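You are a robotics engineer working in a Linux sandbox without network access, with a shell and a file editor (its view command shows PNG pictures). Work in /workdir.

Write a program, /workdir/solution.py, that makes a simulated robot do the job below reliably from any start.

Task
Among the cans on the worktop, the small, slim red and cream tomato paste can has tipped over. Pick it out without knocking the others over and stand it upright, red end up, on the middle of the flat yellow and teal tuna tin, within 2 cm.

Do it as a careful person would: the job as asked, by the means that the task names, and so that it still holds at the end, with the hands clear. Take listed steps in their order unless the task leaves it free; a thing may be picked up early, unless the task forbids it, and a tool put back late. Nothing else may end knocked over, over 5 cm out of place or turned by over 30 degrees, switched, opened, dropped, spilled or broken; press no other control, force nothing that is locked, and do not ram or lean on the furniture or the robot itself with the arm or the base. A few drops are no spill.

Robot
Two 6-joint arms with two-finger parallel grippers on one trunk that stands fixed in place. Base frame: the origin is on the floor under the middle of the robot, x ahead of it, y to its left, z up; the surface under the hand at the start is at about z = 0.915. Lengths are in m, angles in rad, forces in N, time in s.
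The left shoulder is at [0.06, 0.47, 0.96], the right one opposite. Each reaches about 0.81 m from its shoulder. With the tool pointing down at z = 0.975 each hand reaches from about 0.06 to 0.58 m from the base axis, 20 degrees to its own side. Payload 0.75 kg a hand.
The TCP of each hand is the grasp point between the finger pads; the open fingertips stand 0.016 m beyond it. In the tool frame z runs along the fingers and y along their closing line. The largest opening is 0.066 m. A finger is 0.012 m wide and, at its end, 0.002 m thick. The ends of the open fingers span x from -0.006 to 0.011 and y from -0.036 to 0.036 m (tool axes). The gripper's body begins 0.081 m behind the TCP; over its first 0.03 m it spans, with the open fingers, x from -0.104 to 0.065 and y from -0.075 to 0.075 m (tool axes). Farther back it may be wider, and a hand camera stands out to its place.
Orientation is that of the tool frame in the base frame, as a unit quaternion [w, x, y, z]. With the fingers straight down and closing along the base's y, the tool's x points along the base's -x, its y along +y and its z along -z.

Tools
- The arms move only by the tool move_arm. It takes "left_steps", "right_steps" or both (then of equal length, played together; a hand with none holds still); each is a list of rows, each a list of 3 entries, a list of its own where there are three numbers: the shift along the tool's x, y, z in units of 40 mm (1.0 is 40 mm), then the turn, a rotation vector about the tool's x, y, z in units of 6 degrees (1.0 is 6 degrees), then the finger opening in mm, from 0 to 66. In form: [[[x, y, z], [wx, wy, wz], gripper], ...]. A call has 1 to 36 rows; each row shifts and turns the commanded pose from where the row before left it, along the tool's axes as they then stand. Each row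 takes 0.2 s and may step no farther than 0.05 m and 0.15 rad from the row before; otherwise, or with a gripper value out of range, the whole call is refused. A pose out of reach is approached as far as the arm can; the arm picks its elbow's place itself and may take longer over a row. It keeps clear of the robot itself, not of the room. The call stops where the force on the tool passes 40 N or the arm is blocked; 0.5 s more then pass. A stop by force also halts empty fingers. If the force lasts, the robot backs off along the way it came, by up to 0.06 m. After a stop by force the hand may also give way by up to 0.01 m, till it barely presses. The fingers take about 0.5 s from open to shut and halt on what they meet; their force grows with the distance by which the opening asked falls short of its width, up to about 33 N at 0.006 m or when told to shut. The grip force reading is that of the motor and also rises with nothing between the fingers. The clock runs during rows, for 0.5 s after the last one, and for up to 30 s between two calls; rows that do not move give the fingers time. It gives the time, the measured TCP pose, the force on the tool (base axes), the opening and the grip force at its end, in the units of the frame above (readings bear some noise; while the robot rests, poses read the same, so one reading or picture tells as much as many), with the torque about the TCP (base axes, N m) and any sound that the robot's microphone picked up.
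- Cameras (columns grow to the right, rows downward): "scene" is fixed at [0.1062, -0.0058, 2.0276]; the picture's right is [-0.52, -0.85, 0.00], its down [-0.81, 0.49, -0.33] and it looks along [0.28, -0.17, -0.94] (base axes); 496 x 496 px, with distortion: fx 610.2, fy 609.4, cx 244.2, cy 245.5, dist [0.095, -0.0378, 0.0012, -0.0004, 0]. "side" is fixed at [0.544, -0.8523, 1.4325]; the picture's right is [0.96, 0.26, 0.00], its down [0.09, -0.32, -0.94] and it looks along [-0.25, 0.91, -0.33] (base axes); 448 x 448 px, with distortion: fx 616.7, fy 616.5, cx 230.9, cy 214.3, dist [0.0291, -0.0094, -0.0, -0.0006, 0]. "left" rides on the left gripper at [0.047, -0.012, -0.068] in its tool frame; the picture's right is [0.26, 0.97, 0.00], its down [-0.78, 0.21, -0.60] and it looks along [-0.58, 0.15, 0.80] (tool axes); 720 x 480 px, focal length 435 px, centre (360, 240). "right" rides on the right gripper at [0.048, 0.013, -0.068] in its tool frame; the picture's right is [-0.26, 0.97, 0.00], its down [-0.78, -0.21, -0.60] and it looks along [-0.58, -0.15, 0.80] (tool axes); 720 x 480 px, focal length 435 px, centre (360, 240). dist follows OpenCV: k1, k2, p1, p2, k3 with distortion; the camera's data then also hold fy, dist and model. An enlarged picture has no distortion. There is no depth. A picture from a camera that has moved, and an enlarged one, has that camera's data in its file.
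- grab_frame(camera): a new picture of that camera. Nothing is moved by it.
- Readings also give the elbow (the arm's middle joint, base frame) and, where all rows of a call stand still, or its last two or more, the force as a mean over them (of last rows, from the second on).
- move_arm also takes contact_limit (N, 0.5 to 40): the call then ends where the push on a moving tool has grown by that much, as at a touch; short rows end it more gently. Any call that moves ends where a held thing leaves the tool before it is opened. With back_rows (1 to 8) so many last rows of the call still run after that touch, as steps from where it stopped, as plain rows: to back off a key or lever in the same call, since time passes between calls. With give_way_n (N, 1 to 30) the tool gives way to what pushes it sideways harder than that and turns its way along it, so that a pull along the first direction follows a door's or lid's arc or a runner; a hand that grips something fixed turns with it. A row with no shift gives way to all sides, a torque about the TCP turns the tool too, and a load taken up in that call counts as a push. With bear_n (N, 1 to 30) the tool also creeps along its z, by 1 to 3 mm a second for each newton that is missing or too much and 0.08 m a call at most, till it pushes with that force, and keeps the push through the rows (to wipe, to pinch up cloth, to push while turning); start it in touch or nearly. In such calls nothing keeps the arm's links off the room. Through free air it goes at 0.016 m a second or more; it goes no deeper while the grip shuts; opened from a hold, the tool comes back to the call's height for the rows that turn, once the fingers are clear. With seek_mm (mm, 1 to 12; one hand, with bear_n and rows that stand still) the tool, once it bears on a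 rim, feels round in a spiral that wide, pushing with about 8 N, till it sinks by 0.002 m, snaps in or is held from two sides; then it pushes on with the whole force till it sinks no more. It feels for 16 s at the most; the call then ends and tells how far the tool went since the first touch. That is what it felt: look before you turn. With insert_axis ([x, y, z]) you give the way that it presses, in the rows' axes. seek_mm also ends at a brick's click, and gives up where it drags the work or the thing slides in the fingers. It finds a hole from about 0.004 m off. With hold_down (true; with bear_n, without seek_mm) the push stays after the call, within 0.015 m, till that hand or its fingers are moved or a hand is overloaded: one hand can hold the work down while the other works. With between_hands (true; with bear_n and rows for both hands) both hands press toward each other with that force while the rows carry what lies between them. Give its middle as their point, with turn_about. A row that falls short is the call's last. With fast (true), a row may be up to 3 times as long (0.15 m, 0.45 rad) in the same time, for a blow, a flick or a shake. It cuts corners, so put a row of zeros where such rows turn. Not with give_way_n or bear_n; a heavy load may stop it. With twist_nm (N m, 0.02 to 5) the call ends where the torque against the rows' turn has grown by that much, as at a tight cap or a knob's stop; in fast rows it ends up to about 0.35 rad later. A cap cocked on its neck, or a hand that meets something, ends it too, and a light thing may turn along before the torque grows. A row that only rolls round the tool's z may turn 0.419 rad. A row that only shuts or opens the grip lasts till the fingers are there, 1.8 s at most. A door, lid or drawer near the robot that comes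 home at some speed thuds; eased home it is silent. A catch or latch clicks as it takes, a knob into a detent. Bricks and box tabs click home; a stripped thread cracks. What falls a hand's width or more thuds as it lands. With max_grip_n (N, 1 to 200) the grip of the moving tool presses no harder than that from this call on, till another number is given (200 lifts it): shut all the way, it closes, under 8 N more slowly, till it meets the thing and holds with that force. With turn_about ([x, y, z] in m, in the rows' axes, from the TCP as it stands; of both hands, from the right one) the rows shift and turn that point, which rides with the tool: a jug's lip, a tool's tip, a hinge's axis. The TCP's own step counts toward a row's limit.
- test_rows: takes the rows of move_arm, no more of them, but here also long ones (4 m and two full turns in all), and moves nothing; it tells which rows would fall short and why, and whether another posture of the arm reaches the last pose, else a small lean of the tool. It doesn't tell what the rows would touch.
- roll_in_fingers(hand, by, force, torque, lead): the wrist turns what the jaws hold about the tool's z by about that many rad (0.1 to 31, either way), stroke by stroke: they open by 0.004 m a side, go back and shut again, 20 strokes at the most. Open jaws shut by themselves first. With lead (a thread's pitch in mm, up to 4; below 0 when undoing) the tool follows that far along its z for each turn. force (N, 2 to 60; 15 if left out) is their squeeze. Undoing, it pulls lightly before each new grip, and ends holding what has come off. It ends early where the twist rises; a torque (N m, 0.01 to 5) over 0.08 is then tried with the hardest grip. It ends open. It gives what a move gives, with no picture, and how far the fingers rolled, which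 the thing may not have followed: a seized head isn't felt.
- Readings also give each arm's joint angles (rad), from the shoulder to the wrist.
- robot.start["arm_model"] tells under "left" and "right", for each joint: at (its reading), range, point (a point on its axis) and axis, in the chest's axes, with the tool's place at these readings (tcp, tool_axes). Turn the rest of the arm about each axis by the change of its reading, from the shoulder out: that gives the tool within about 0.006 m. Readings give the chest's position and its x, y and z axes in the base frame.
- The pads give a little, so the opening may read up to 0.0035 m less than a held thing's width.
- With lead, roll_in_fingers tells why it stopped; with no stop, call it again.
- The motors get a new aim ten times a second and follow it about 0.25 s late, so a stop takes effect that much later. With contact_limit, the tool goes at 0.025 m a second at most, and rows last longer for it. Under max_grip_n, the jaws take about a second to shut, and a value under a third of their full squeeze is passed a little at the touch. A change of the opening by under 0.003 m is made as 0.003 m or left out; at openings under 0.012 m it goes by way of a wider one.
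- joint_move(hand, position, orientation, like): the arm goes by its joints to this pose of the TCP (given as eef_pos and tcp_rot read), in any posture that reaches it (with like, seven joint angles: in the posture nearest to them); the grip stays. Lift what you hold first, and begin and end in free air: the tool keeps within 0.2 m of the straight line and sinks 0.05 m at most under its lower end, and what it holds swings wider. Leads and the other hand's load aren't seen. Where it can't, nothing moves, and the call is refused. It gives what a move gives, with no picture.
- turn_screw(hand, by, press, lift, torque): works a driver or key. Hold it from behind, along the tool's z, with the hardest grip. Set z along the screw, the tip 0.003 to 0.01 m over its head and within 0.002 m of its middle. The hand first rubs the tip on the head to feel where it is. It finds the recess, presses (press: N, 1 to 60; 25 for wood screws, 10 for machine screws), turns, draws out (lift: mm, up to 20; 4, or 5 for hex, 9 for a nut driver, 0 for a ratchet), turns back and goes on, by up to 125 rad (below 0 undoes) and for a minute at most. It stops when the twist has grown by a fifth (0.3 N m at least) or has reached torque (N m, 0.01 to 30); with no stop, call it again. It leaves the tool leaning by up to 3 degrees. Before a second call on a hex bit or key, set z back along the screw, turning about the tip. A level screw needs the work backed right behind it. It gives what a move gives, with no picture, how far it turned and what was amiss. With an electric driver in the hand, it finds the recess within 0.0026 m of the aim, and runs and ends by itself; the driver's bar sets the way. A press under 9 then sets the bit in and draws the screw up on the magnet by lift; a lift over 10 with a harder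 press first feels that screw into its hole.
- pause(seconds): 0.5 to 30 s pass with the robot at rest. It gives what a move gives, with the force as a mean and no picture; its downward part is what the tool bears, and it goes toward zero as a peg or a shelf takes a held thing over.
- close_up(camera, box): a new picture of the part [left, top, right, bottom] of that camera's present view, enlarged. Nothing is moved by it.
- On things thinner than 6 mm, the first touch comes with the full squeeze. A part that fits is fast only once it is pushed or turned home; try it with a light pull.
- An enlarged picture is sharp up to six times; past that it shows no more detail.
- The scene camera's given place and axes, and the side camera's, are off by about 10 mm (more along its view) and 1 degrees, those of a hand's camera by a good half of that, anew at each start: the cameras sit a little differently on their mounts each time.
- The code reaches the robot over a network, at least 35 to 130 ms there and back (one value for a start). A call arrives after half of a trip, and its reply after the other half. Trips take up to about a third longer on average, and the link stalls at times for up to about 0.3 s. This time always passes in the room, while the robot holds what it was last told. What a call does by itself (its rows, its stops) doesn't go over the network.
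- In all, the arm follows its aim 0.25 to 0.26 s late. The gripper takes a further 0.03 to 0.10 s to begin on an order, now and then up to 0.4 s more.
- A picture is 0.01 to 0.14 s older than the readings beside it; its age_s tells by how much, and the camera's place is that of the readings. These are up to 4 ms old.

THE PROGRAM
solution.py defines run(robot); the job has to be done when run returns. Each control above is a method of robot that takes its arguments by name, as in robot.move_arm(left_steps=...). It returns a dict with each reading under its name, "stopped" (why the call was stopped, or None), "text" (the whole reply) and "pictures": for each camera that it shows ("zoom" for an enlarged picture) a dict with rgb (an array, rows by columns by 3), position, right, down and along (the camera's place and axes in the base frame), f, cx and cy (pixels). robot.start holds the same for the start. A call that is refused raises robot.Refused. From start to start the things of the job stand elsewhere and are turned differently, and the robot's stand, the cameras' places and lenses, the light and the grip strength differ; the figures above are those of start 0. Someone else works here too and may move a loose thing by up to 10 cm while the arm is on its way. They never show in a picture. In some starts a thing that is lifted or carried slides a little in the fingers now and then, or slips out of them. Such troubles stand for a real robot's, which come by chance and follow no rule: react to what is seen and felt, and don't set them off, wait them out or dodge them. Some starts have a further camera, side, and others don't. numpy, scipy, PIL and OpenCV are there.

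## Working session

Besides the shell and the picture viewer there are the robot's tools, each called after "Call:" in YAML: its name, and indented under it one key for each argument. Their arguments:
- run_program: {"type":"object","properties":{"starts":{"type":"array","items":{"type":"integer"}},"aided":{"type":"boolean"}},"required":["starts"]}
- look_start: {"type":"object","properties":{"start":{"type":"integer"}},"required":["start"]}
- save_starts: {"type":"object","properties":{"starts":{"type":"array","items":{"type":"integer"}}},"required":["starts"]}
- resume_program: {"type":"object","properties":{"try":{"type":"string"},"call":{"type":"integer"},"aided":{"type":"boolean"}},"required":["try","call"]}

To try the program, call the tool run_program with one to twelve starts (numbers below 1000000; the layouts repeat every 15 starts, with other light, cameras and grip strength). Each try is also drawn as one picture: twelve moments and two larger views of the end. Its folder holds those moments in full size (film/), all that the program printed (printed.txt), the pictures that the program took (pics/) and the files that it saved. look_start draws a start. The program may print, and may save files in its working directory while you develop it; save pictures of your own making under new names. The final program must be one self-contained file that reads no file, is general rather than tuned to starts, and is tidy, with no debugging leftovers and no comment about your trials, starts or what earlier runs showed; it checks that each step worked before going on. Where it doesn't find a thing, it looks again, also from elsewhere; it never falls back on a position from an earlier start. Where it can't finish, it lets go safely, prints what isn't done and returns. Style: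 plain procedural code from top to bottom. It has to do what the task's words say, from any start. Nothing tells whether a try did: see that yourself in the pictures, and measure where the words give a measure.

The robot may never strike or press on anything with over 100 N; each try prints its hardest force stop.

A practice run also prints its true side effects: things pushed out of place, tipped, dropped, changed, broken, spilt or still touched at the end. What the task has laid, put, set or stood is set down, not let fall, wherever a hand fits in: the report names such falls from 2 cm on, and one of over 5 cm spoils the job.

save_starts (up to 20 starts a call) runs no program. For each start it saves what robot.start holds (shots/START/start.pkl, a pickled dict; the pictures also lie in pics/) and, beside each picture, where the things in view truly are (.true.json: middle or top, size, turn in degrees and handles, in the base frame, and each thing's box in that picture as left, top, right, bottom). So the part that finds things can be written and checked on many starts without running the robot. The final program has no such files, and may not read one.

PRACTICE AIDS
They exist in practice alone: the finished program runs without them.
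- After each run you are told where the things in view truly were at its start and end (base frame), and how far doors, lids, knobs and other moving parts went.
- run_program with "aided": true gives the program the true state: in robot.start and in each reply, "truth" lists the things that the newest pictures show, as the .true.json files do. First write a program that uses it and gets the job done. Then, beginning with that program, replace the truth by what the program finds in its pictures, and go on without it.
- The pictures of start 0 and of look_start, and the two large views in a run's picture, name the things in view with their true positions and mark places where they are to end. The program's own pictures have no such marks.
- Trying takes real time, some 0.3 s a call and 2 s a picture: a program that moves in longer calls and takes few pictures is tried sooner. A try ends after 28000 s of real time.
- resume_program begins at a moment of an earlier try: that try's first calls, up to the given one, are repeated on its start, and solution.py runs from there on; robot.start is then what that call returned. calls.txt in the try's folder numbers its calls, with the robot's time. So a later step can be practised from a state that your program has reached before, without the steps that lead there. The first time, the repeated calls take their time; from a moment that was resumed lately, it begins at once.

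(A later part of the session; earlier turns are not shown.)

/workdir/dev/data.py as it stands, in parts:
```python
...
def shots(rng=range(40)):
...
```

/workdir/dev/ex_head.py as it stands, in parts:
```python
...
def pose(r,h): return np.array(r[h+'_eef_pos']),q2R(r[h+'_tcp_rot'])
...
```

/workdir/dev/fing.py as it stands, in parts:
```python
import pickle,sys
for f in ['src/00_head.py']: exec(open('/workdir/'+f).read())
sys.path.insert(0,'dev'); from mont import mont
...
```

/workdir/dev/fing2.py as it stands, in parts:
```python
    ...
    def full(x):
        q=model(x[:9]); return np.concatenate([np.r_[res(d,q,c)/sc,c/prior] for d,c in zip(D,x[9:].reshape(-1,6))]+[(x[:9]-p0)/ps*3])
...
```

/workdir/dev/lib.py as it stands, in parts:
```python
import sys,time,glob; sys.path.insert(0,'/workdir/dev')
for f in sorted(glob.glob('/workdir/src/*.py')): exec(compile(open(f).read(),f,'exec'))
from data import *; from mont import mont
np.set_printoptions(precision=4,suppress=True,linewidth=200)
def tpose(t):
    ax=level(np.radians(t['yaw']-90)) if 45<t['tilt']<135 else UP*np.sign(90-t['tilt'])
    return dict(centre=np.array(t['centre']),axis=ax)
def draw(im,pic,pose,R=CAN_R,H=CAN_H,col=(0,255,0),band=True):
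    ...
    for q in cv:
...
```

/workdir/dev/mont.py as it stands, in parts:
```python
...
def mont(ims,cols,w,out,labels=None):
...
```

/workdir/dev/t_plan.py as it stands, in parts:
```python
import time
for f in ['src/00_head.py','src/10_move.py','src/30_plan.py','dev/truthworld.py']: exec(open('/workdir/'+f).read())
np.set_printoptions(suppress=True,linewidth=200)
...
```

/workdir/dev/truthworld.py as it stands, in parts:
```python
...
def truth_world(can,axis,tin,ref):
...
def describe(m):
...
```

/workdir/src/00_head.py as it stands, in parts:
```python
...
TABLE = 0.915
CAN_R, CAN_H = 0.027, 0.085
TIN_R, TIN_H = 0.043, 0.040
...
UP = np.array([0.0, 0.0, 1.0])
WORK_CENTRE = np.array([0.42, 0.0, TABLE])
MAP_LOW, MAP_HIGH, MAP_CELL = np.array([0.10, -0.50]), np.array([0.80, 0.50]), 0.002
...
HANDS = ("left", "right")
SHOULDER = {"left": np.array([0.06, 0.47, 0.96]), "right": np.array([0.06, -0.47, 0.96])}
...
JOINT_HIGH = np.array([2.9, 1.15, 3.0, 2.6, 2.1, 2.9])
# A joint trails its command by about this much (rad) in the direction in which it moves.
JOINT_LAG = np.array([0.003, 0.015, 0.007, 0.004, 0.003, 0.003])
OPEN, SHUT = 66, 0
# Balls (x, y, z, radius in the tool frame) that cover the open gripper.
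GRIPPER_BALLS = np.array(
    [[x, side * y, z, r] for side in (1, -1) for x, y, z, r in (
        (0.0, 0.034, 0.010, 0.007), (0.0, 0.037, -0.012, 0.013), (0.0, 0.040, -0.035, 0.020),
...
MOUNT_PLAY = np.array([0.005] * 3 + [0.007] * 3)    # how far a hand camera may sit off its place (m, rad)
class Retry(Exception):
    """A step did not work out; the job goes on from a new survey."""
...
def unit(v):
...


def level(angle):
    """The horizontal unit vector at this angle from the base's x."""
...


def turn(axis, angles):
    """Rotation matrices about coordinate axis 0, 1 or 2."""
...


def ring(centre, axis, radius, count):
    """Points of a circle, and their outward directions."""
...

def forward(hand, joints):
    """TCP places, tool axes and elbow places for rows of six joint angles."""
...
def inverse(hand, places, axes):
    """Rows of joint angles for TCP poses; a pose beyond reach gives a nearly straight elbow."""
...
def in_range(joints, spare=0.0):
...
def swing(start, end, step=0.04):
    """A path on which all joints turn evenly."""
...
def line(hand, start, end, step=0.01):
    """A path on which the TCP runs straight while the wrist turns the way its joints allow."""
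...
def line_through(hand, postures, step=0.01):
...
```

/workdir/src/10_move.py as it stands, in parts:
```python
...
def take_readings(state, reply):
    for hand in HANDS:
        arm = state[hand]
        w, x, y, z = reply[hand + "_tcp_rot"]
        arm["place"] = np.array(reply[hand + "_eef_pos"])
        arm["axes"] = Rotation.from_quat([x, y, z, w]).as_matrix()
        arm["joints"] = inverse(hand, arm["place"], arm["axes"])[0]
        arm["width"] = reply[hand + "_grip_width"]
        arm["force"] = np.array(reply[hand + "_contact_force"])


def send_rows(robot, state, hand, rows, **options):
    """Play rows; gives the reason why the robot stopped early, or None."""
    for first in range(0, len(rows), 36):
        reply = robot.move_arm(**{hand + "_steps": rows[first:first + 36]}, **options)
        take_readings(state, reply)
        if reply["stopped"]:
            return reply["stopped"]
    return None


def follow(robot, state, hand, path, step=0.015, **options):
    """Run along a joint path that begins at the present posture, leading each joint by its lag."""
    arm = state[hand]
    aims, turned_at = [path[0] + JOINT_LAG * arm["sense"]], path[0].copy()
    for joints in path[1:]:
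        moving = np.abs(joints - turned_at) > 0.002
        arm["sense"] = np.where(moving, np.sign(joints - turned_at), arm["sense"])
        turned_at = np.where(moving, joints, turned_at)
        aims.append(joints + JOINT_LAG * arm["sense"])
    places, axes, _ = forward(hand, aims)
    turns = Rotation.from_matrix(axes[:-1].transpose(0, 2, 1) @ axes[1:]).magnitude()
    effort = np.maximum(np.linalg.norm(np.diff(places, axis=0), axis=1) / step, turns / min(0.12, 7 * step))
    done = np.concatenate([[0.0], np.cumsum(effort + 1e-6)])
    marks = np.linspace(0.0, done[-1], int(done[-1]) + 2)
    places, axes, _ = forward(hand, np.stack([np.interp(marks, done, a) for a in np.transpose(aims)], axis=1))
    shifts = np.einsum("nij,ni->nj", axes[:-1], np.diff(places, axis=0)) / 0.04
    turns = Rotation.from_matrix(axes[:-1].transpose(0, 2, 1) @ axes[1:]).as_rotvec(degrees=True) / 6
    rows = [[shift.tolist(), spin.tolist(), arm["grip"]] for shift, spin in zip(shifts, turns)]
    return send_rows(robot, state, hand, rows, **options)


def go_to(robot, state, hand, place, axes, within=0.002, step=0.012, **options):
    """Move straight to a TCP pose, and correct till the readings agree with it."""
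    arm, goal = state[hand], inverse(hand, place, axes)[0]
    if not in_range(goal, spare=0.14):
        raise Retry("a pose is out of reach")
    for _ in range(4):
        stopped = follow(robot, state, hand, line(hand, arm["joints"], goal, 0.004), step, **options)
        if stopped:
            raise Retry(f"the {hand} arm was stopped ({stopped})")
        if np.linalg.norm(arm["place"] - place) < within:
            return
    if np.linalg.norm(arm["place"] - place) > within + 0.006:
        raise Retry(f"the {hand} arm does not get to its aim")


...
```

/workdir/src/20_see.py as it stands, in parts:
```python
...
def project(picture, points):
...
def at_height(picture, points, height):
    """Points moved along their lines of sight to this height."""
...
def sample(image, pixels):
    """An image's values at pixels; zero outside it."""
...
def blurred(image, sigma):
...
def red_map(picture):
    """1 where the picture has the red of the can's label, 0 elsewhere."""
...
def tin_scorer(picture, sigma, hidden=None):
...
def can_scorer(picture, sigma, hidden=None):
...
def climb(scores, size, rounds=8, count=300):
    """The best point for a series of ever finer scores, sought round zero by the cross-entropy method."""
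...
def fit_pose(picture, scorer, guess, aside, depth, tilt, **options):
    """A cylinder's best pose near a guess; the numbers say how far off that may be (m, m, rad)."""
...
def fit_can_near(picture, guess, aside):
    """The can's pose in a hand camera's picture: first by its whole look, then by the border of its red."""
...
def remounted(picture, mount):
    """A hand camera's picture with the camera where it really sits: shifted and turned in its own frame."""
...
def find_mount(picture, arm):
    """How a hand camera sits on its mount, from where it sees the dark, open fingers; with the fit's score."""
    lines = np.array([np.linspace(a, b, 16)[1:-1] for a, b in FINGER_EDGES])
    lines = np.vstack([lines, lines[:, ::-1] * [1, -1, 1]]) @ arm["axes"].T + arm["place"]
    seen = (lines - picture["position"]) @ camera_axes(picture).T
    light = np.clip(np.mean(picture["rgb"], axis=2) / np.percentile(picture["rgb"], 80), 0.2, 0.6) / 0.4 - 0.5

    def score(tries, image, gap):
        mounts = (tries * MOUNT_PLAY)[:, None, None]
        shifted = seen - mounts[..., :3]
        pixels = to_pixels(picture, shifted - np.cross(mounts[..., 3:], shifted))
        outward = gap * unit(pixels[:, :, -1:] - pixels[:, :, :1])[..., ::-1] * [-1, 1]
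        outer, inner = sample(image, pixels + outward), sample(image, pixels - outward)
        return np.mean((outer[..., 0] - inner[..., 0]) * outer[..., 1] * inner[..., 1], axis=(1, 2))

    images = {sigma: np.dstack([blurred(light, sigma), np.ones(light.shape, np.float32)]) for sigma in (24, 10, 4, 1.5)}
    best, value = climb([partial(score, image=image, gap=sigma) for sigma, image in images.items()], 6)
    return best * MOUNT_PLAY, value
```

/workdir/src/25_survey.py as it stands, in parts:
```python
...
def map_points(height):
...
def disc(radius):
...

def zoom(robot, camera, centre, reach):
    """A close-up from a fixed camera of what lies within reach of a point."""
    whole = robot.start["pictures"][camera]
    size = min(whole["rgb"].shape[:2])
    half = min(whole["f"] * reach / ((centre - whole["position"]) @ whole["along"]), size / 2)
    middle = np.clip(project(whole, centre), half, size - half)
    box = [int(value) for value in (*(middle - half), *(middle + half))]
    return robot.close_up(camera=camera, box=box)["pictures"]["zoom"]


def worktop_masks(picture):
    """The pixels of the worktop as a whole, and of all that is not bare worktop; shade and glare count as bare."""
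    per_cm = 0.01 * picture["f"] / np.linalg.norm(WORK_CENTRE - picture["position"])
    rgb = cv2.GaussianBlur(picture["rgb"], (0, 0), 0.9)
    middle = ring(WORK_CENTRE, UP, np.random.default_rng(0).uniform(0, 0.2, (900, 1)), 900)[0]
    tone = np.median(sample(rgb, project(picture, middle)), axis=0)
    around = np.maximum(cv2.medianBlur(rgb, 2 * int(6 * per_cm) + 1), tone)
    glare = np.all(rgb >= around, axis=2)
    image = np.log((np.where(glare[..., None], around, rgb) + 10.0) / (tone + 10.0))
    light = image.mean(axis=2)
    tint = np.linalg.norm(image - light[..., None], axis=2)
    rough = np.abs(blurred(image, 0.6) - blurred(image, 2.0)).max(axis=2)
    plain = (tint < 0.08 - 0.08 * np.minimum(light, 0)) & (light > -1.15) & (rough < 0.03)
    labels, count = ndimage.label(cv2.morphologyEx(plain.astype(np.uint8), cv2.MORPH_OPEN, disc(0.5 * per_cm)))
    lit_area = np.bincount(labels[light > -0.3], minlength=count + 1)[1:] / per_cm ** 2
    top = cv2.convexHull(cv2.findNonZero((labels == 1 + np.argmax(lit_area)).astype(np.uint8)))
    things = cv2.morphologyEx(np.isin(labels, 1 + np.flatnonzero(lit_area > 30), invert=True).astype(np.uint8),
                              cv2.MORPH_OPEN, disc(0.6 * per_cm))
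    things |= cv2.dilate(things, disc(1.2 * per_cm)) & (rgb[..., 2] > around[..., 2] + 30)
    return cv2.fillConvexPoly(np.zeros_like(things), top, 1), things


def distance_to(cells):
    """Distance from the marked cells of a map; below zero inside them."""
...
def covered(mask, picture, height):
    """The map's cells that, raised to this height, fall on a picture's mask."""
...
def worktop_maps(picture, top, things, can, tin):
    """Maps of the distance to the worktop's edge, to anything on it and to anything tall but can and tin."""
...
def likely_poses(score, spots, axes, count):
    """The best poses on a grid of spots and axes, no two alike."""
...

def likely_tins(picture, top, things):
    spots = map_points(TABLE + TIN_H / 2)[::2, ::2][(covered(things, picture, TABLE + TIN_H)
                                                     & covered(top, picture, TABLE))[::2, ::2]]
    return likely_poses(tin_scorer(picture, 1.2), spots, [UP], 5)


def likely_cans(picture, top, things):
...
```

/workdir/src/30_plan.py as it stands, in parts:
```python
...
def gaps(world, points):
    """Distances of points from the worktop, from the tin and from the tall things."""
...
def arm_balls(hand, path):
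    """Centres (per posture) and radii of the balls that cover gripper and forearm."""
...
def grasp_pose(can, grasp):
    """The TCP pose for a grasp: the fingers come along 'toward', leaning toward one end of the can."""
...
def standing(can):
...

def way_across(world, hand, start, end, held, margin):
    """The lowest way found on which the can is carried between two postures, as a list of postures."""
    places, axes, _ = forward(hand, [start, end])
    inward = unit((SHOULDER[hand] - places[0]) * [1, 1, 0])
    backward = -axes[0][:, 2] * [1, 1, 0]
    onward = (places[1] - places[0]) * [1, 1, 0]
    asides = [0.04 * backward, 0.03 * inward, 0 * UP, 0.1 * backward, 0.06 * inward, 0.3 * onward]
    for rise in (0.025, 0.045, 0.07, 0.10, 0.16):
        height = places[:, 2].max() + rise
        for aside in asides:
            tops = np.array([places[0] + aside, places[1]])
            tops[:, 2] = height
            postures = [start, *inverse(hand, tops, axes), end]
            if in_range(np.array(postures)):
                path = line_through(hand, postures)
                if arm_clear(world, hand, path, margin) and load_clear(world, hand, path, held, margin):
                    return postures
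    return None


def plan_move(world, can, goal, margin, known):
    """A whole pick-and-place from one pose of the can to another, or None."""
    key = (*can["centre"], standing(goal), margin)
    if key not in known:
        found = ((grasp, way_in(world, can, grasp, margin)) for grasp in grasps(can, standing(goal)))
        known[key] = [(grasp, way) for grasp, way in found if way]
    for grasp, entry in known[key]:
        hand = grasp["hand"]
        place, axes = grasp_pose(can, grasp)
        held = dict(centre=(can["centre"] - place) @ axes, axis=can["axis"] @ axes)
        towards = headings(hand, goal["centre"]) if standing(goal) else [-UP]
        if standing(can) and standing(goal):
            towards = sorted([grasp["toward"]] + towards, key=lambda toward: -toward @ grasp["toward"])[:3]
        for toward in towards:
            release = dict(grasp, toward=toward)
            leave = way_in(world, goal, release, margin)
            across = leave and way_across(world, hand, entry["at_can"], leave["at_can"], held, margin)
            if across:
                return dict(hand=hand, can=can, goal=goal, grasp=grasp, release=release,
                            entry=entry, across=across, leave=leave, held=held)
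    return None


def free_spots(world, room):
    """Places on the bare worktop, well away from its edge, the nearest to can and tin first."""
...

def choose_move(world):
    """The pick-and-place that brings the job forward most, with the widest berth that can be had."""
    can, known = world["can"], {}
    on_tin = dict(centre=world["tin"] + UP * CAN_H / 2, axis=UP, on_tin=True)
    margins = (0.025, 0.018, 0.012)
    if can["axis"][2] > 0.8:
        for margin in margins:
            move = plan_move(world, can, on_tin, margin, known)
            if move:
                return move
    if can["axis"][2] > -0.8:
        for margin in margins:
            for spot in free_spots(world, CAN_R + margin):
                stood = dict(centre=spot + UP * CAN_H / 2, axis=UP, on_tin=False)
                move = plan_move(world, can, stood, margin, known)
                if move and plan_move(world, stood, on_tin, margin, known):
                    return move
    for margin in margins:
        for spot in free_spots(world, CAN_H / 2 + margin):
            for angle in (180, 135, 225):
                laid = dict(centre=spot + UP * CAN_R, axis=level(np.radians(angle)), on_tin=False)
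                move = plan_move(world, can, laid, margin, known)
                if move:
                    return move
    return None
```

View /workdir/pics/m.png

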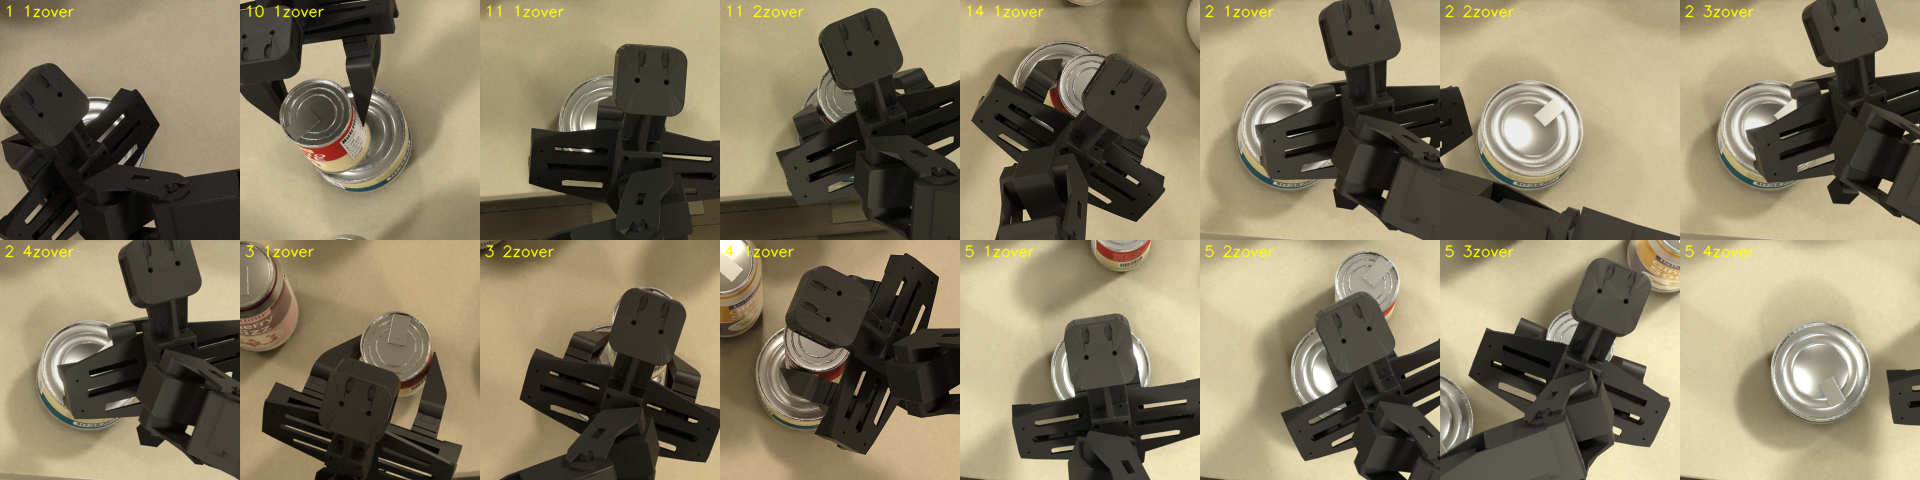

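```bash
cd /workdir && python3 - <<'EOF'
s=open('src/25_survey.py').read()
a=s.index('def zoom'); b=s.index('def worktop_masks')
s=s[:a]+'''def zoom(robot, camera, whole, centre, reach):
    """A close-up of what lies within reach of a point; 'whole' is a full picture from the same place."""
    size = np.array(whole["rgb"].shape[1::-1])
    half = np.clip(whole["f"] * reach / ((centre - whole["position"]) @ whole["along"]), 20, size.min() / 2)
    middle = np.clip(project(whole, centre), half, size - half)
    box = [int(value) for value in (*(middle - half), *(middle + half))]
    return robot.close_up(camera=camera, box=box)["pictures"]["zoom"]


def from_above(robot, centre=WORK_CENTRE, reach=0.42):
    return zoom(robot, "scene", robot.start["pictures"]["scene"], centre, reach)


'''+s[b:]
s=s.replace('''    tone = np.median(sample(rgb, project(picture, middle)), axis=0)
''','''    colours = sample(rgb, project(picture, middle))
    tone = np.median(colours[np.argsort(colours[:, 0])[400:800]], axis=0)
''')
a=s.index('def likely_tins')
s=s[:a]+'''def likely_cans(picture, worktop):
    score = can_scorer(picture, 1.2)
    near_red = distance_to(covered(red_map(picture), picture, TABLE + CAN_R)) < 0.02
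    upright = map_points(TABLE + CAN_H / 2)[::2, ::2][worktop[::2, ::2]]
    lying = map_points(TABLE + CAN_R)[::2, ::2][(worktop & near_red)[::2, ::2]]
    poses = (likely_poses(score, upright, [UP], 7)
             + likely_poses(score, lying, [level(angle) for angle in np.radians(np.arange(0, 360, 15))], 2))
    return sorted(poses, key=lambda pose: -pose["score"])


def likely_tins(picture, worktop, can):
    spots = map_points(TABLE + TIN_H / 2)[::2, ::2][worktop[::2, ::2]]
    return likely_poses(tin_scorer(picture, 1.2, hidden_by(picture, can, 0.002)), spots, [UP], 6)


def hidden_by(picture, can, margin):
    """The pixels that the can covers, and those within a margin of it."""
    rims = [ring(can["centre"] + end * (CAN_H / 2 + margin) * can["axis"], can["axis"], CAN_R + margin, 24)[0]
            for end in (-1, 1)]
    corners = cv2.convexHull(project(picture, np.vstack(rims)).astype(np.int32))
    return cv2.fillConvexPoly(np.zeros(picture["rgb"].shape[:2], np.uint8), corners, 1)


def fit_can(picture, guess):
    """The can's pose in a close-up; one that stands is red end up unless it clearly looks otherwise."""
    can = fit_pose(picture, can_scorer, guess, 0.005, 0.025, 0.05)
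    flipped = fit_pose(picture, can_scorer, dict(can, axis=-guess["axis"]), 0.003, 0.015, 0.05)
    return flipped if flipped["score"] > can["score"] + 0.1 else can


def fit_tin(picture, guess, can):
    """The tin's pose in a close-up; a lid of another width would have to be at another height."""
    tin = fit_pose(picture, tin_scorer, guess, 0.004, 0.02, 0.015, hidden=hidden_by(picture, can, 0.002))
    return dict(tin, score=tin["score"] - 10 * max(abs(tin["centre"][2] - guess["centre"][2]) - 0.035, 0))


def confirm(robot, camera, whole, guesses, expected, fit, least, sure):
    """The guess that stands up best to a close look, if any does; one at the expected place is tried first."""
    best = dict(score=least)
    for guess in sorted(guesses, key=lambda guess: np.linalg.norm(guess["centre"] - expected) > 0.04):
        picture = zoom(robot, camera, whole, guess["centre"], 0.09)
        best = max(best, fit(picture, guess), key=lambda pose: pose["score"])
        if best["score"] > sure:
            break
    return best if "centre" in best else None


def find_can_and_tin(robot, state, camera, whole, picture, worktop):
    """The can's pose and the middle of the tin's lid as one camera shows them, or None."""
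    can = confirm(robot, camera, whole, likely_cans(picture, worktop), state["can_expected"], fit_can, 0.85, 1.15)
    tin = can and confirm(robot, camera, whole, likely_tins(picture, worktop, can), state["tin_expected"],
                          partial(fit_tin, can=can), 0.55, 0.70)
    if not tin:
        return None
    lid = at_height(picture, tin["centre"] + tin["axis"] * TIN_H / 2, TABLE + TIN_H)
    axis = UP * np.sign(can["axis"][2]) if standing(can) else unit(can["axis"] * [1, 1, abs(can["axis"][2]) > 0.25])
    rise = CAN_H / 2 * abs(axis[2]) + CAN_R * np.hypot(*axis[:2])
    on_tin = np.linalg.norm(at_height(picture, can["centre"], lid[2] + rise)[:2] - lid[:2]) < TIN_R
    centre = at_height(picture, can["centre"], (lid[2] if on_tin else TABLE) + rise)
    return dict(centre=centre, axis=axis, on_tin=on_tin), lid


def look_from_hand(robot, state, hand, worktop):
    """Search with a hand camera, from high above the things."""
    place = state[hand]["place"] * [1, 0.6, 1] + 0.06 * UP
    sight = unit(WORK_CENTRE - place)
    side = unit(np.cross(UP, sight))
    axes = np.column_stack([np.cross(side, sight), side, sight]) @ turn(1, [0.5])[0]
    follow(robot, state, hand, swing(state[hand]["joints"], posture(hand, place, axes)), 0.03)
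    picture = robot.grab_frame(camera=hand)["pictures"][hand]
    found = find_can_and_tin(robot, state, hand, picture, picture, worktop)
    follow(robot, state, hand, swing(state[hand]["joints"], state[hand]["home"]), 0.03)
    return found


def survey(robot, state):
    """Where can, tin and everything else are now. What one camera doesn't find, the others look for."""
    for camera in [name for name in ("scene", "scene", "side", *HANDS) if name in robot.start["pictures"]]:
        overview = from_above(robot)
        top, things = worktop_masks(overview)
        worktop = distance_to(covered(top, overview, TABLE)) < 0.02
        if camera in HANDS:
            found = look_from_hand(robot, state, camera, worktop)
        else:
            whole = robot.start["pictures"][camera]
            picture = overview if camera == "scene" else zoom(robot, camera, whole, WORK_CENTRE, 0.35)
            found = find_can_and_tin(robot, state, camera, whole, picture, worktop)
        if found:
            can, tin = found
            state.update(can_expected=can["centre"], tin_expected=tin)
            return dict(worktop_maps(overview, top, things, can, tin), can=can, tin=tin)
    raise Retry("the can and the tin are not both to be seen")


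def check_nothing_moved(robot, world):
    """Bare worktop where the tin or a tall thing stood means that someone has moved it."""
    overview, cells = from_above(robot), map_points(TABLE)[..., :2]
    taken = (world["to_tall"] < -0.008) | (np.linalg.norm(cells - world["tin"][:2], axis=-1) < TIN_R - 0.008)
    taken &= np.linalg.norm(cells - WORK_CENTRE[:2], axis=-1) < 0.33
    if np.sum(taken & ~covered(worktop_masks(overview)[1], overview, TABLE + TIN_H)) * MAP_CELL ** 2 > 0.0006:
        raise Retry("something on the worktop has been moved")


def check_tin_below(robot, world, can):
    """The hand hides much of the tin, so look for one that shows beside the place where it was."""
    picture, centre = from_above(robot, world["tin"], 0.17), world["tin"] - UP * TIN_H / 2
    light = blurred(picture["rgb"].mean(axis=2), 1.5)
    arm = cv2.dilate((light < 0.45 * np.percentile(light, 85)).astype(np.uint8), disc(5))
    score = tin_scorer(picture, 1.5, arm | hidden_by(picture, can, 0.01))
    spots = map_points(centre[2])
    away = np.linalg.norm(spots - centre, axis=-1)
    beside = likely_poses(score, spots[(away > 0.012) & (away < 0.11) & (world["to_tall"] > 0.03)], [UP], 1)
    if beside and beside[0]["score"] > max(0.45, score(centre[None], UP[None])[0]):
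        raise Retry("the tin has been moved")


'''
open('src/25_survey.py','w').write(s)

s=open('src/10_move.py').read()
a=s.index('def go_to')
s=s[:a]+'''def posture(hand, place, *choices):
    """Joint angles for a TCP place, with the first choice of tool axes that the arm can take there."""
    for axes in choices:
        joints = inverse(hand, place, axes)[0]
        if in_range(joints, JOINT_SPARE):
            return joints
    raise Retry(f"a pose is out of the {hand} arm's reach")


def go_to(robot, state, hand, goal, within=0.002):
    """Move straight to a posture, and correct till the readings agree with it."""
    arm, place = state[hand], forward(hand, goal)[0][0]
    for _ in range(3):
        follow(robot, state, hand, line(hand, arm["joints"], goal, 0.004), 0.012)
        if np.linalg.norm(arm["place"] - place) < within:
            return
    if np.linalg.norm(arm["place"] - place) > within + 0.005:
        raise Retry(f"the {hand} arm does not get to its aim")


def set_grip(robot, state, hand, opening):
    state[hand]["grip"] = opening
    send_rows(robot, state, hand, [[[0, 0, 0], [0, 0, 0], opening]] * 3)


def holding(arm):
    return arm["grip"] == SHUT and abs(arm["width"] - 2 * CAN_R) < 0.009


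'''
s=s.replace('''def send_rows(robot, state, hand, rows, **options):
    """Play rows; gives the reason why the robot stopped early, or None."""
    for first in range(0, len(rows), 36):
        reply = robot.move_arm(**{hand + "_steps": rows[first:first + 36]}, **options)
        take_readings(state, reply)
        if reply["stopped"]:
            return reply["stopped"]
    return None
''','''def send_rows(robot, state, hand, rows):
    for first in range(0, len(rows), 36):
        reply = robot.move_arm(**{hand + "_steps": rows[first:first + 36]})
        take_readings(state, reply)
        if reply["stopped"]:
            state[hand]["sense"] = np.zeros(6)
            raise Retry(f"the {hand} arm was stopped: {reply['stopped']}")
''').replace("step=0.015, **options):","step=0.015):").replace("    return send_rows(robot, state, hand, rows, **options)","    send_rows(robot, state, hand, rows)")
s=s.replace('''        arm["force"] = np.array(reply[hand + "_contact_force"])\n''','')
open('src/10_move.py','w').write(s)

s=open('src/00_head.py').read()
s=s.replace('''# A joint trails''','''JOINT_SPARE = 0.14              # corrections on the way may go this much beyond them
# A joint trails''')
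open('src/00_head.py','w').write(s)

s=open('src/30_plan.py').read()
s=s.replace("def way_across(world, hand, start, end, held, margin):","def way_across(world, hand, start, end, held, margin, rises):").replace("for rise in (0.025, 0.045, 0.07, 0.10, 0.16):","for rise in rises:")
s=s.replace("def plan_move(world, can, goal, margin, known):","def plan_move(world, can, goal, margin, rises, known):").replace('leave["at_can"], held, margin)','leave["at_can"], held, margin, rises)')
a=s.index('def choose_move')
s=s[:a]+'''def choose_move(world):
    """The pick-and-place that brings the job forward most: carried low, with the widest berth to be had."""
    can, known = world["can"], {}
    on_tin = dict(centre=world["tin"] + UP * CAN_H / 2, axis=UP, on_tin=True)
    low, high = (0.028, 0.045, 0.065), (0.028, 0.045, 0.065, 0.10, 0.16)
    cares = ((0.025, low), (0.018, low), (0.012, low), (0.018, high), (0.012, high), (0.007, high))
    for margin, rises in cares if can["axis"][2] > 0.8 else ():
        move = plan_move(world, can, on_tin, margin, rises, known)
        if move:
            return move
    for margin, rises in cares if can["axis"][2] > -0.8 else ():
        for spot in free_spots(world, CAN_R + margin):
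            stood = dict(centre=spot + UP * CAN_H / 2, axis=UP, on_tin=False)
            move = plan_move(world, can, stood, margin, rises, known)
            if move and plan_move(world, stood, on_tin, margin, rises, known):
                return move
    for margin, rises in cares:
        for spot, angle in itertools.product(free_spots(world, CAN_H / 2 + margin), (180, 135, 225)):
            laid = dict(centre=spot + UP * CAN_R, axis=level(np.radians(angle)), on_tin=False)
            move = plan_move(world, can, laid, margin, rises, known)
            if move:
                return move
    raise Retry("there is no safe way to move the can")


def way_through_air(world, hand, start, end, can_places):
    """A path for the empty hand over all things, the can included: the lowest with room, else the roomiest."""
    cells = map_points(TABLE)[..., :2]
    to_cans = [np.linalg.norm(cells - place[:2], axis=-1) - CAN_H / 2 for place in can_places]
    world = dict(world, to_tall=np.min([world["to_tall"], *to_cans], axis=0))
    places, axes, _ = forward(hand, [start, end])
    inward, ways = unit((SHOULDER[hand] - places) * [1, 1, 0]), []
    for height, aside in itertools.product((TABLE, 1.08, 1.13, 1.19), (0.0, 0.04, -0.04)):
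        rises = np.maximum(height - places[:, 2:], 0)
        tops = inverse(hand, places + rises * UP + aside * inward * (rises > 0), axes)
        path = np.vstack([line(hand, start, tops[0]), swing(*tops), line(hand, tops[1], end)])
        centres, radii = arm_balls(hand, path)
        room = (gaps(world, centres) - radii[:, None]).min(axis=2)
        lack = np.max(np.minimum(np.minimum(room[0], room[-1]) - 0.003, 0.045) - room)
        if not in_range(path, JOINT_SPARE + 0.05) or np.abs(np.diff(path, axis=0)).max() > 0.3:
            lack += 0.03
        if lack <= 0:
            return path
        ways.append((lack, path))
    return min(ways, key=lambda way: way[0])[1]


'''
open('src/30_plan.py','w').write(s)
EOF
cat > src/40_job.py <<'EOF'
# ---------------------------------------------------------------- the job

def see_can(robot, state, hand, guess, aside):
    """The can's pose as the hand's camera shows it, if it is near the guess; else None."""
    for widen in (1.0, 1.4):
        picture = remounted(robot.grab_frame(camera=hand)["pictures"][hand], state[hand]["mount"])
        can = fit_can_near(picture, guess, widen * aside)
        if (can["score"] > 0.3 and can["look"] > 0.95 and can["axis"] @ guess["axis"] > 0.85
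                and np.linalg.norm(can["centre"] - guess["centre"]) < 2.6 * aside):
            return can
    return None


def see_held(robot, state, hand):
    """Bring the can's pose in the fingers up to date; it may have slid there."""
    arm = state[hand]
    if not holding(arm):
        raise Retry("the can is not in the fingers")
    place, axes, held = arm["place"], arm["axes"], arm["held"]
    can = see_can(robot, state, hand, dict(centre=place + axes @ held["centre"], axis=axes @ held["axis"]), 0.014)
    if can:
        arm["held"] = dict(centre=(can["centre"] - place) @ axes * [1, 0, 1], axis=unit(can["axis"] @ axes * [1, 0, 1]))


def take_can(robot, state, move):
    """Close in on the can in steps, aiming anew from each, and grip it. Gives its pose as the arm reads it."""
    hand, can, planned = move["hand"], move["can"], grasp_pose(move["can"], move["grasp"])[1]
    for share, aside in ((1.0, 0.022), (0.6, 0.008), (0.0, 0.005)):
        can = see_can(robot, state, hand, can, aside)
        if not can:
            raise Retry("the can is not where it was")
        place, axes = grasp_pose(can, move["grasp"])
        go_to(robot, state, hand, posture(hand, place + share * move["entry"]["back"], axes, planned))
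    set_grip(robot, state, hand, SHUT)
    state[hand]["held"] = move["held"]
    see_held(robot, state, hand)
    return can


def posture_over(state, hand, goal, axes, height):
    """The posture, with nearly these tool axes, in which the held can hangs this high over a pose."""
    held = state[hand]["held"]
    righted = Rotation.from_rotvec(np.cross(axes @ held["axis"], goal["axis"])).as_matrix() @ axes
    return posture(hand, goal["centre"] + height * UP - righted @ held["centre"], righted, axes)


def lower_to_touch(robot, state, hand, depth):
    """Go down in small steps till the hand stops following, then ease off. False if nothing is met."""
    arm = state[hand]
    start, axes, aim, heights = arm["place"], arm["axes"], arm["joints"], []
    for sunk in np.arange(0.004, depth + 0.012, 0.004):
        before, aim = aim, posture(hand, start - sunk * UP, axes)
        follow(robot, state, hand, line(hand, before, aim))
        heights.append(arm["place"][2])
        behind = heights[-1] - (start[2] - sunk)
        if behind > 0.014 or (behind > 0.007 and len(heights) > 2 and heights[-3] - heights[-1] < 0.0015):
            send_rows(robot, state, hand, [[((behind - 0.002) * axes[2] / 0.04).tolist(), [0, 0, 0], arm["grip"]]])
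            return True
    return False


def put_down(robot, state, hand, goal, axes, leeway):
    """Set the held can down at a pose and open; it has to meet its support within the leeway."""
    see_held(robot, state, hand)
    go_to(robot, state, hand, posture_over(state, hand, goal, axes, HOVER))
    if not lower_to_touch(robot, state, hand, HOVER + leeway):
        raise Retry("nothing bears the can")
    set_grip(robot, state, hand, OPEN)


def move_can(robot, state, world, move):
    """One pick-and-place. If the goal turns out not to be as it was seen, the can is put back."""
    hand, arm = move["hand"], state[move["hand"]]
    path = way_through_air(world, hand, arm["joints"], move["entry"]["far"], [move["can"]["centre"]])
    follow(robot, state, hand, path, 0.03)
    check_nothing_moved(robot, world)
    can = take_can(robot, state, move)

    # The fixed cameras and the arm's readings disagree by about the same shift at can and goal.
    shift = can["centre"] - move["can"]["centre"]
    goal = dict(centre=move["goal"]["centre"] + shift,
                axis=can["axis"] if can["axis"] @ move["goal"]["axis"] > 0.9 else move["goal"]["axis"])
    places, axes, _ = forward(hand, move["across"])
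    taken_with, rise = arm["axes"], places[2, 2] - places[3, 2]
    trail = [posture(hand, places[1] + shift, taken_with, axes[1])]
    try:
        check_nothing_moved(robot, world)
        follow(robot, state, hand, line(hand, arm["joints"], trail[0], 0.005))
        see_held(robot, state, hand)
        over = posture_over(state, hand, goal, axes[3], rise)
        follow(robot, state, hand, line(hand, arm["joints"], over, 0.005))
        trail.append(over)
        if move["goal"]["on_tin"]:
            check_tin_below(robot, world, dict(move["goal"], centre=move["goal"]["centre"] + rise * UP))
        put_down(robot, state, hand, goal, axes[3], 0.014 if move["goal"]["on_tin"] else 0.03)
    except Retry:
        if holding(arm):
            follow(robot, state, hand, line_through(hand, [arm["joints"], *trail[::-1]], 0.005))
            put_down(robot, state, hand, can, taken_with, 0.03)
            go_to(robot, state, hand, posture(hand, arm["place"] + move["entry"]["back"], arm["axes"]), 0.005)
        raise
    state["can_expected"] = move["goal"]["centre"]
    go_to(robot, state, hand, posture(hand, arm["place"] + move["leave"]["back"], arm["axes"]), 0.005)
    far, far_axes, _ = forward(hand, move["leave"]["far"])
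    follow(robot, state, hand, line(hand, arm["joints"], posture(hand, far[0] + shift, far_axes[0])))


def park(robot, state, world):
    """Set down whatever is still held, and take the hands back to where they began."""
    for hand in HANDS:
        arm = state[hand]
        if holding(arm):
            lower_to_touch(robot, state, hand, arm["place"][2] - TABLE - CAN_R)
            set_grip(robot, state, hand, OPEN)
        if np.abs(arm["joints"] - arm["home"]).max() > 0.1:
            path = swing(arm["joints"], arm["home"])
            if world:
                path = way_through_air(world, hand, arm["joints"], arm["home"], [state["can_expected"]])
            follow(robot, state, hand, path, 0.03)
        if arm["grip"] != OPEN:
            set_grip(robot, state, hand, OPEN)


def off_centre(world):
    """How far the can stands from the tin's middle; infinite unless it stands on the tin, red end up."""
    can = world["can"]
    return np.linalg.norm(can["centre"][:2] - world["tin"][:2]) if can["on_tin"] and can["axis"][2] > 0.8 else np.inf


def run(robot):
    state = {hand: dict(sense=np.zeros(6), grip=OPEN) for hand in HANDS}
    state.update(can_expected=np.full(3, np.inf), tin_expected=np.full(3, np.inf))
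    take_readings(state, robot.start)
    for hand in HANDS:
        state[hand].update(home=state[hand]["joints"], mount=find_mount(robot.start["pictures"][hand], state[hand]))

    world = None
    for attempts_left in range(ATTEMPTS, -1, -1):
        try:
            park(robot, state, world)
            world = survey(robot, state)
            if off_centre(world) < (0.011 if attempts_left else 0.017):
                print(f"Done: the can stands on the tin, red end up, {off_centre(world) * 1000:.0f} mm off its middle.")
                return
            if attempts_left:
                move_can(robot, state, world, choose_move(world))
        except (Retry, robot.Refused) as trouble:
            print(f"Starting over: {trouble}.")
    print("Not done: the can does not stand red end up on the middle of the tin.")
EOF
python3 - <<'EOF'
s=open('/workdir/src/00_head.py').read()
s=s.replace('''OPEN, SHUT = 66, 0
''','''OPEN, SHUT = 66, 0
HOVER = 0.02                    # from this height the can is lowered by feel
ATTEMPTS = 12                   # pick-and-places at most
''')
open('/workdir/src/00_head.py','w').write(s)
s=open('/workdir/src/20_see.py').read()
s=s.replace('''from where it sees the dark, open fingers; with the fit's score."""''','''from where it sees the dark, open fingers."""''')
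s=s.replace('''    best, value = climb([partial(score, image=image, gap=sigma) for sigma, image in images.items()], 6)
    return best * MOUNT_PLAY, value''','''    return climb([partial(score, image=image, gap=sigma) for sigma, image in images.items()], 6)[0] * MOUNT_PLAY''')
open('/workdir/src/20_see.py','w').write(s)
EOF
cat > dev/t_maps.py <<'EOF'
exec(open('/workdir/dev/lib.py').read())
exec(open('/workdir/dev/truthworld.py').read())
E=shots(range(int(sys.argv[1]),int(sys.argv[2]))); ims=[]
for e in E:
    pic=e['pic']; t0=time.time(); top,th=worktop_masks(pic); wt=distance_to(covered(top,pic,TABLE))<0.02
    tt=tpose(e['truth']['tuna can']); tc=tpose(e['truth']['tomato paste can'])
    can=likely_cans(pic,wt)[0]; off=(can['centre']-tc['centre'])*[1,1,0]; can['axis']=tc['axis']
    tin=min(likely_tins(pic,wt,can),key=lambda p:np.linalg.norm(p['centre']-tt['centre']-off))['centre']+UP*0.02
    w=dict(worktop_maps(pic,top,th,can,tin),can=can,tin=tin); t1=time.time()
    W=truth_world(can['centre'],can['axis'],tin,can['centre'])
    try: m=choose_move(w)
    except Retry: m=None
    room=None
    if m:
        h=m['hand']; path=np.vstack([line(h,m['entry']['far'],m['entry']['near']),line_through(h,[m['entry']['near']]+m['across']+[m['leave']['near'],m['leave']['far']])])
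        c,r=arm_balls(h,path); room=(gaps(W,c)-r[:,None]).min((0,1))
    print(e['start'],'%.1f %.1fs'%(t1-t0,time.time()-t1),describe(m).split(' q ')[0],room)
    im=np.zeros(w['to_tall'].shape+(3,),np.uint8); im[w['to_edge']>0]=90; im[w['to_things']<0]=(0,140,140); im[w['to_tall']<0]=(0,0,220); im[np.abs(W['to_tall'])<0.0012]=255; im[np.abs(W['to_edge'])<0.0012]=255
    px=lambda p: tuple(int(v) for v in ((p[:2]-MAP_LOW)/MAP_CELL)[::-1])
    cv2.circle(im,px(tin),21,(0,255,0)); cv2.line(im,px(can['centre']-can['axis']*0.042),px(can['centre']+can['axis']*0.042),(0,255,0),2)
    if m: cv2.circle(im,px(m['goal']['centre']),13,(255,255,0))
    ims.append(im[30:290,30:430])
mont(ims,5,400,'pics/m.png',[e['start'] for e in E])
EOF
python3 dev/t_maps.py 15 35
```

```text
15 1.7 0.1s right lean 32 end 1 from v10 to 19 goal [0.4   0.    0.958] lift [-0.021  0.006  0.054] [0.0028 0.0128 0.0133]
16 1.9 0.1s left lean 32 end 1 from v0 to -24 goal [ 0.375 -0.05   0.958] lift [-0.021 -0.     0.055] [0.0085 0.0492 0.031 ]
17 1.6 0.1s left lean 32 end 1 from v0 to -24 goal [ 0.375 -0.05   0.958] lift [-0.021 -0.     0.054] [0.0085 0.0499 0.031 ]
18 1.9 0.1s left lean 32 end 1 from v0 to -44 goal [ 0.375 -0.175  0.958] lift [-0.021  0.     0.092] [0.0085 0.0215 0.031 ]
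19 1.8 0.1s left lean 32 end 1 from v0 to -17 goal [0.425 0.    0.958] lift [-0.021  0.     0.054] [0.0085 0.0573 0.031 ]
20 1.7 4.1s left lean 32 end 1 from v0 to -4 goal [ 0.425 -0.025  0.958] lift [-0.021  0.021  0.072] [0.0085 0.0101 0.0258]
21 1.7 0.1s left lean 32 end 1 from v0 to -23 goal [ 0.375 -0.025  0.958] lift [-0.021 -0.     0.054] [0.0085 0.0663 0.031 ]
22 1.6 0.1s left lean 32 end 1 from v0 to -21 goal [ 0.4   -0.025  0.958] lift [-0.021 -0.     0.054] [0.0085 0.0661 0.031 ]
23 1.6 0.1s left lean 32 end 1 from v0 to -14 goal [0.425 0.05  0.958] lift [-0.021 -0.     0.054] [0.0085 0.0483 0.031 ]
24 1.7 0.2s left lean 26 end 1 from v0 to -44 goal [ 0.375 -0.175  0.958] lift [-0.02   0.022  0.091] [0.008  0.0091 0.0285]
25 1.9 0.1s left lean 32 end 1 from v0 to -19 goal [ 0.45  -0.075  0.958] lift [-0.021 -0.     0.055] [0.0085 0.055  0.031 ]
26 1.9 0.1s left lean 32 end 1 from v0 to -3 goal [0.4   0.025 0.958] lift [-0.021  0.     0.055] [0.0085 0.0219 0.031 ]
27 1.9 0.1s left lean 32 end 1 from v0 to -17 goal [0.425 0.    0.958] lift [-0.021  0.     0.054] [0.0085 0.0533 0.031 ]
28 1.7 0.1s left lean 32 end 1 from v0 to -21 goal [ 0.4   -0.025  0.958] lift [-0.021  0.     0.055] [0.0085 0.0473 0.031 ]
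29 1.9 0.1s left lean 32 end 1 from v0 to -26 goal [ 0.375 -0.1    0.958] lift [-0.021  0.     0.054] [0.0085 0.0703 0.031 ]
30 1.9 0.1s left lean 38 end 1 from v10 to -1 goal [0.425 0.025 0.958] lift [-0.025  0.005  0.054] [0.0034 0.0127 0.0153]
31 1.8 0.1s left lean 32 end 1 from v0 to -23 goal [ 0.375 -0.025  0.958] lift [-0.021 -0.     0.055] [0.0085 0.0581 0.031 ]
32 2.0 0.1s left lean 32 end 1 from v0 to -24 goal [ 0.375 -0.05   0.958] lift [-0.021 -0.     0.054] [0.0085 0.0552 0.031 ]
33 1.6 0.1s left lean 26 end 1 from v0 to -47 goal [ 0.35  -0.2    0.958] lift [-0.044 -0.     0.092] [0.008  0.018  0.0316]
34 1.7 0.1s left lean 32 end 1 from v0 to -15 goal [0.45  0.    0.958] lift [-0.021  0.     0.055] [0.0085 0.0602 0.031 ]
```

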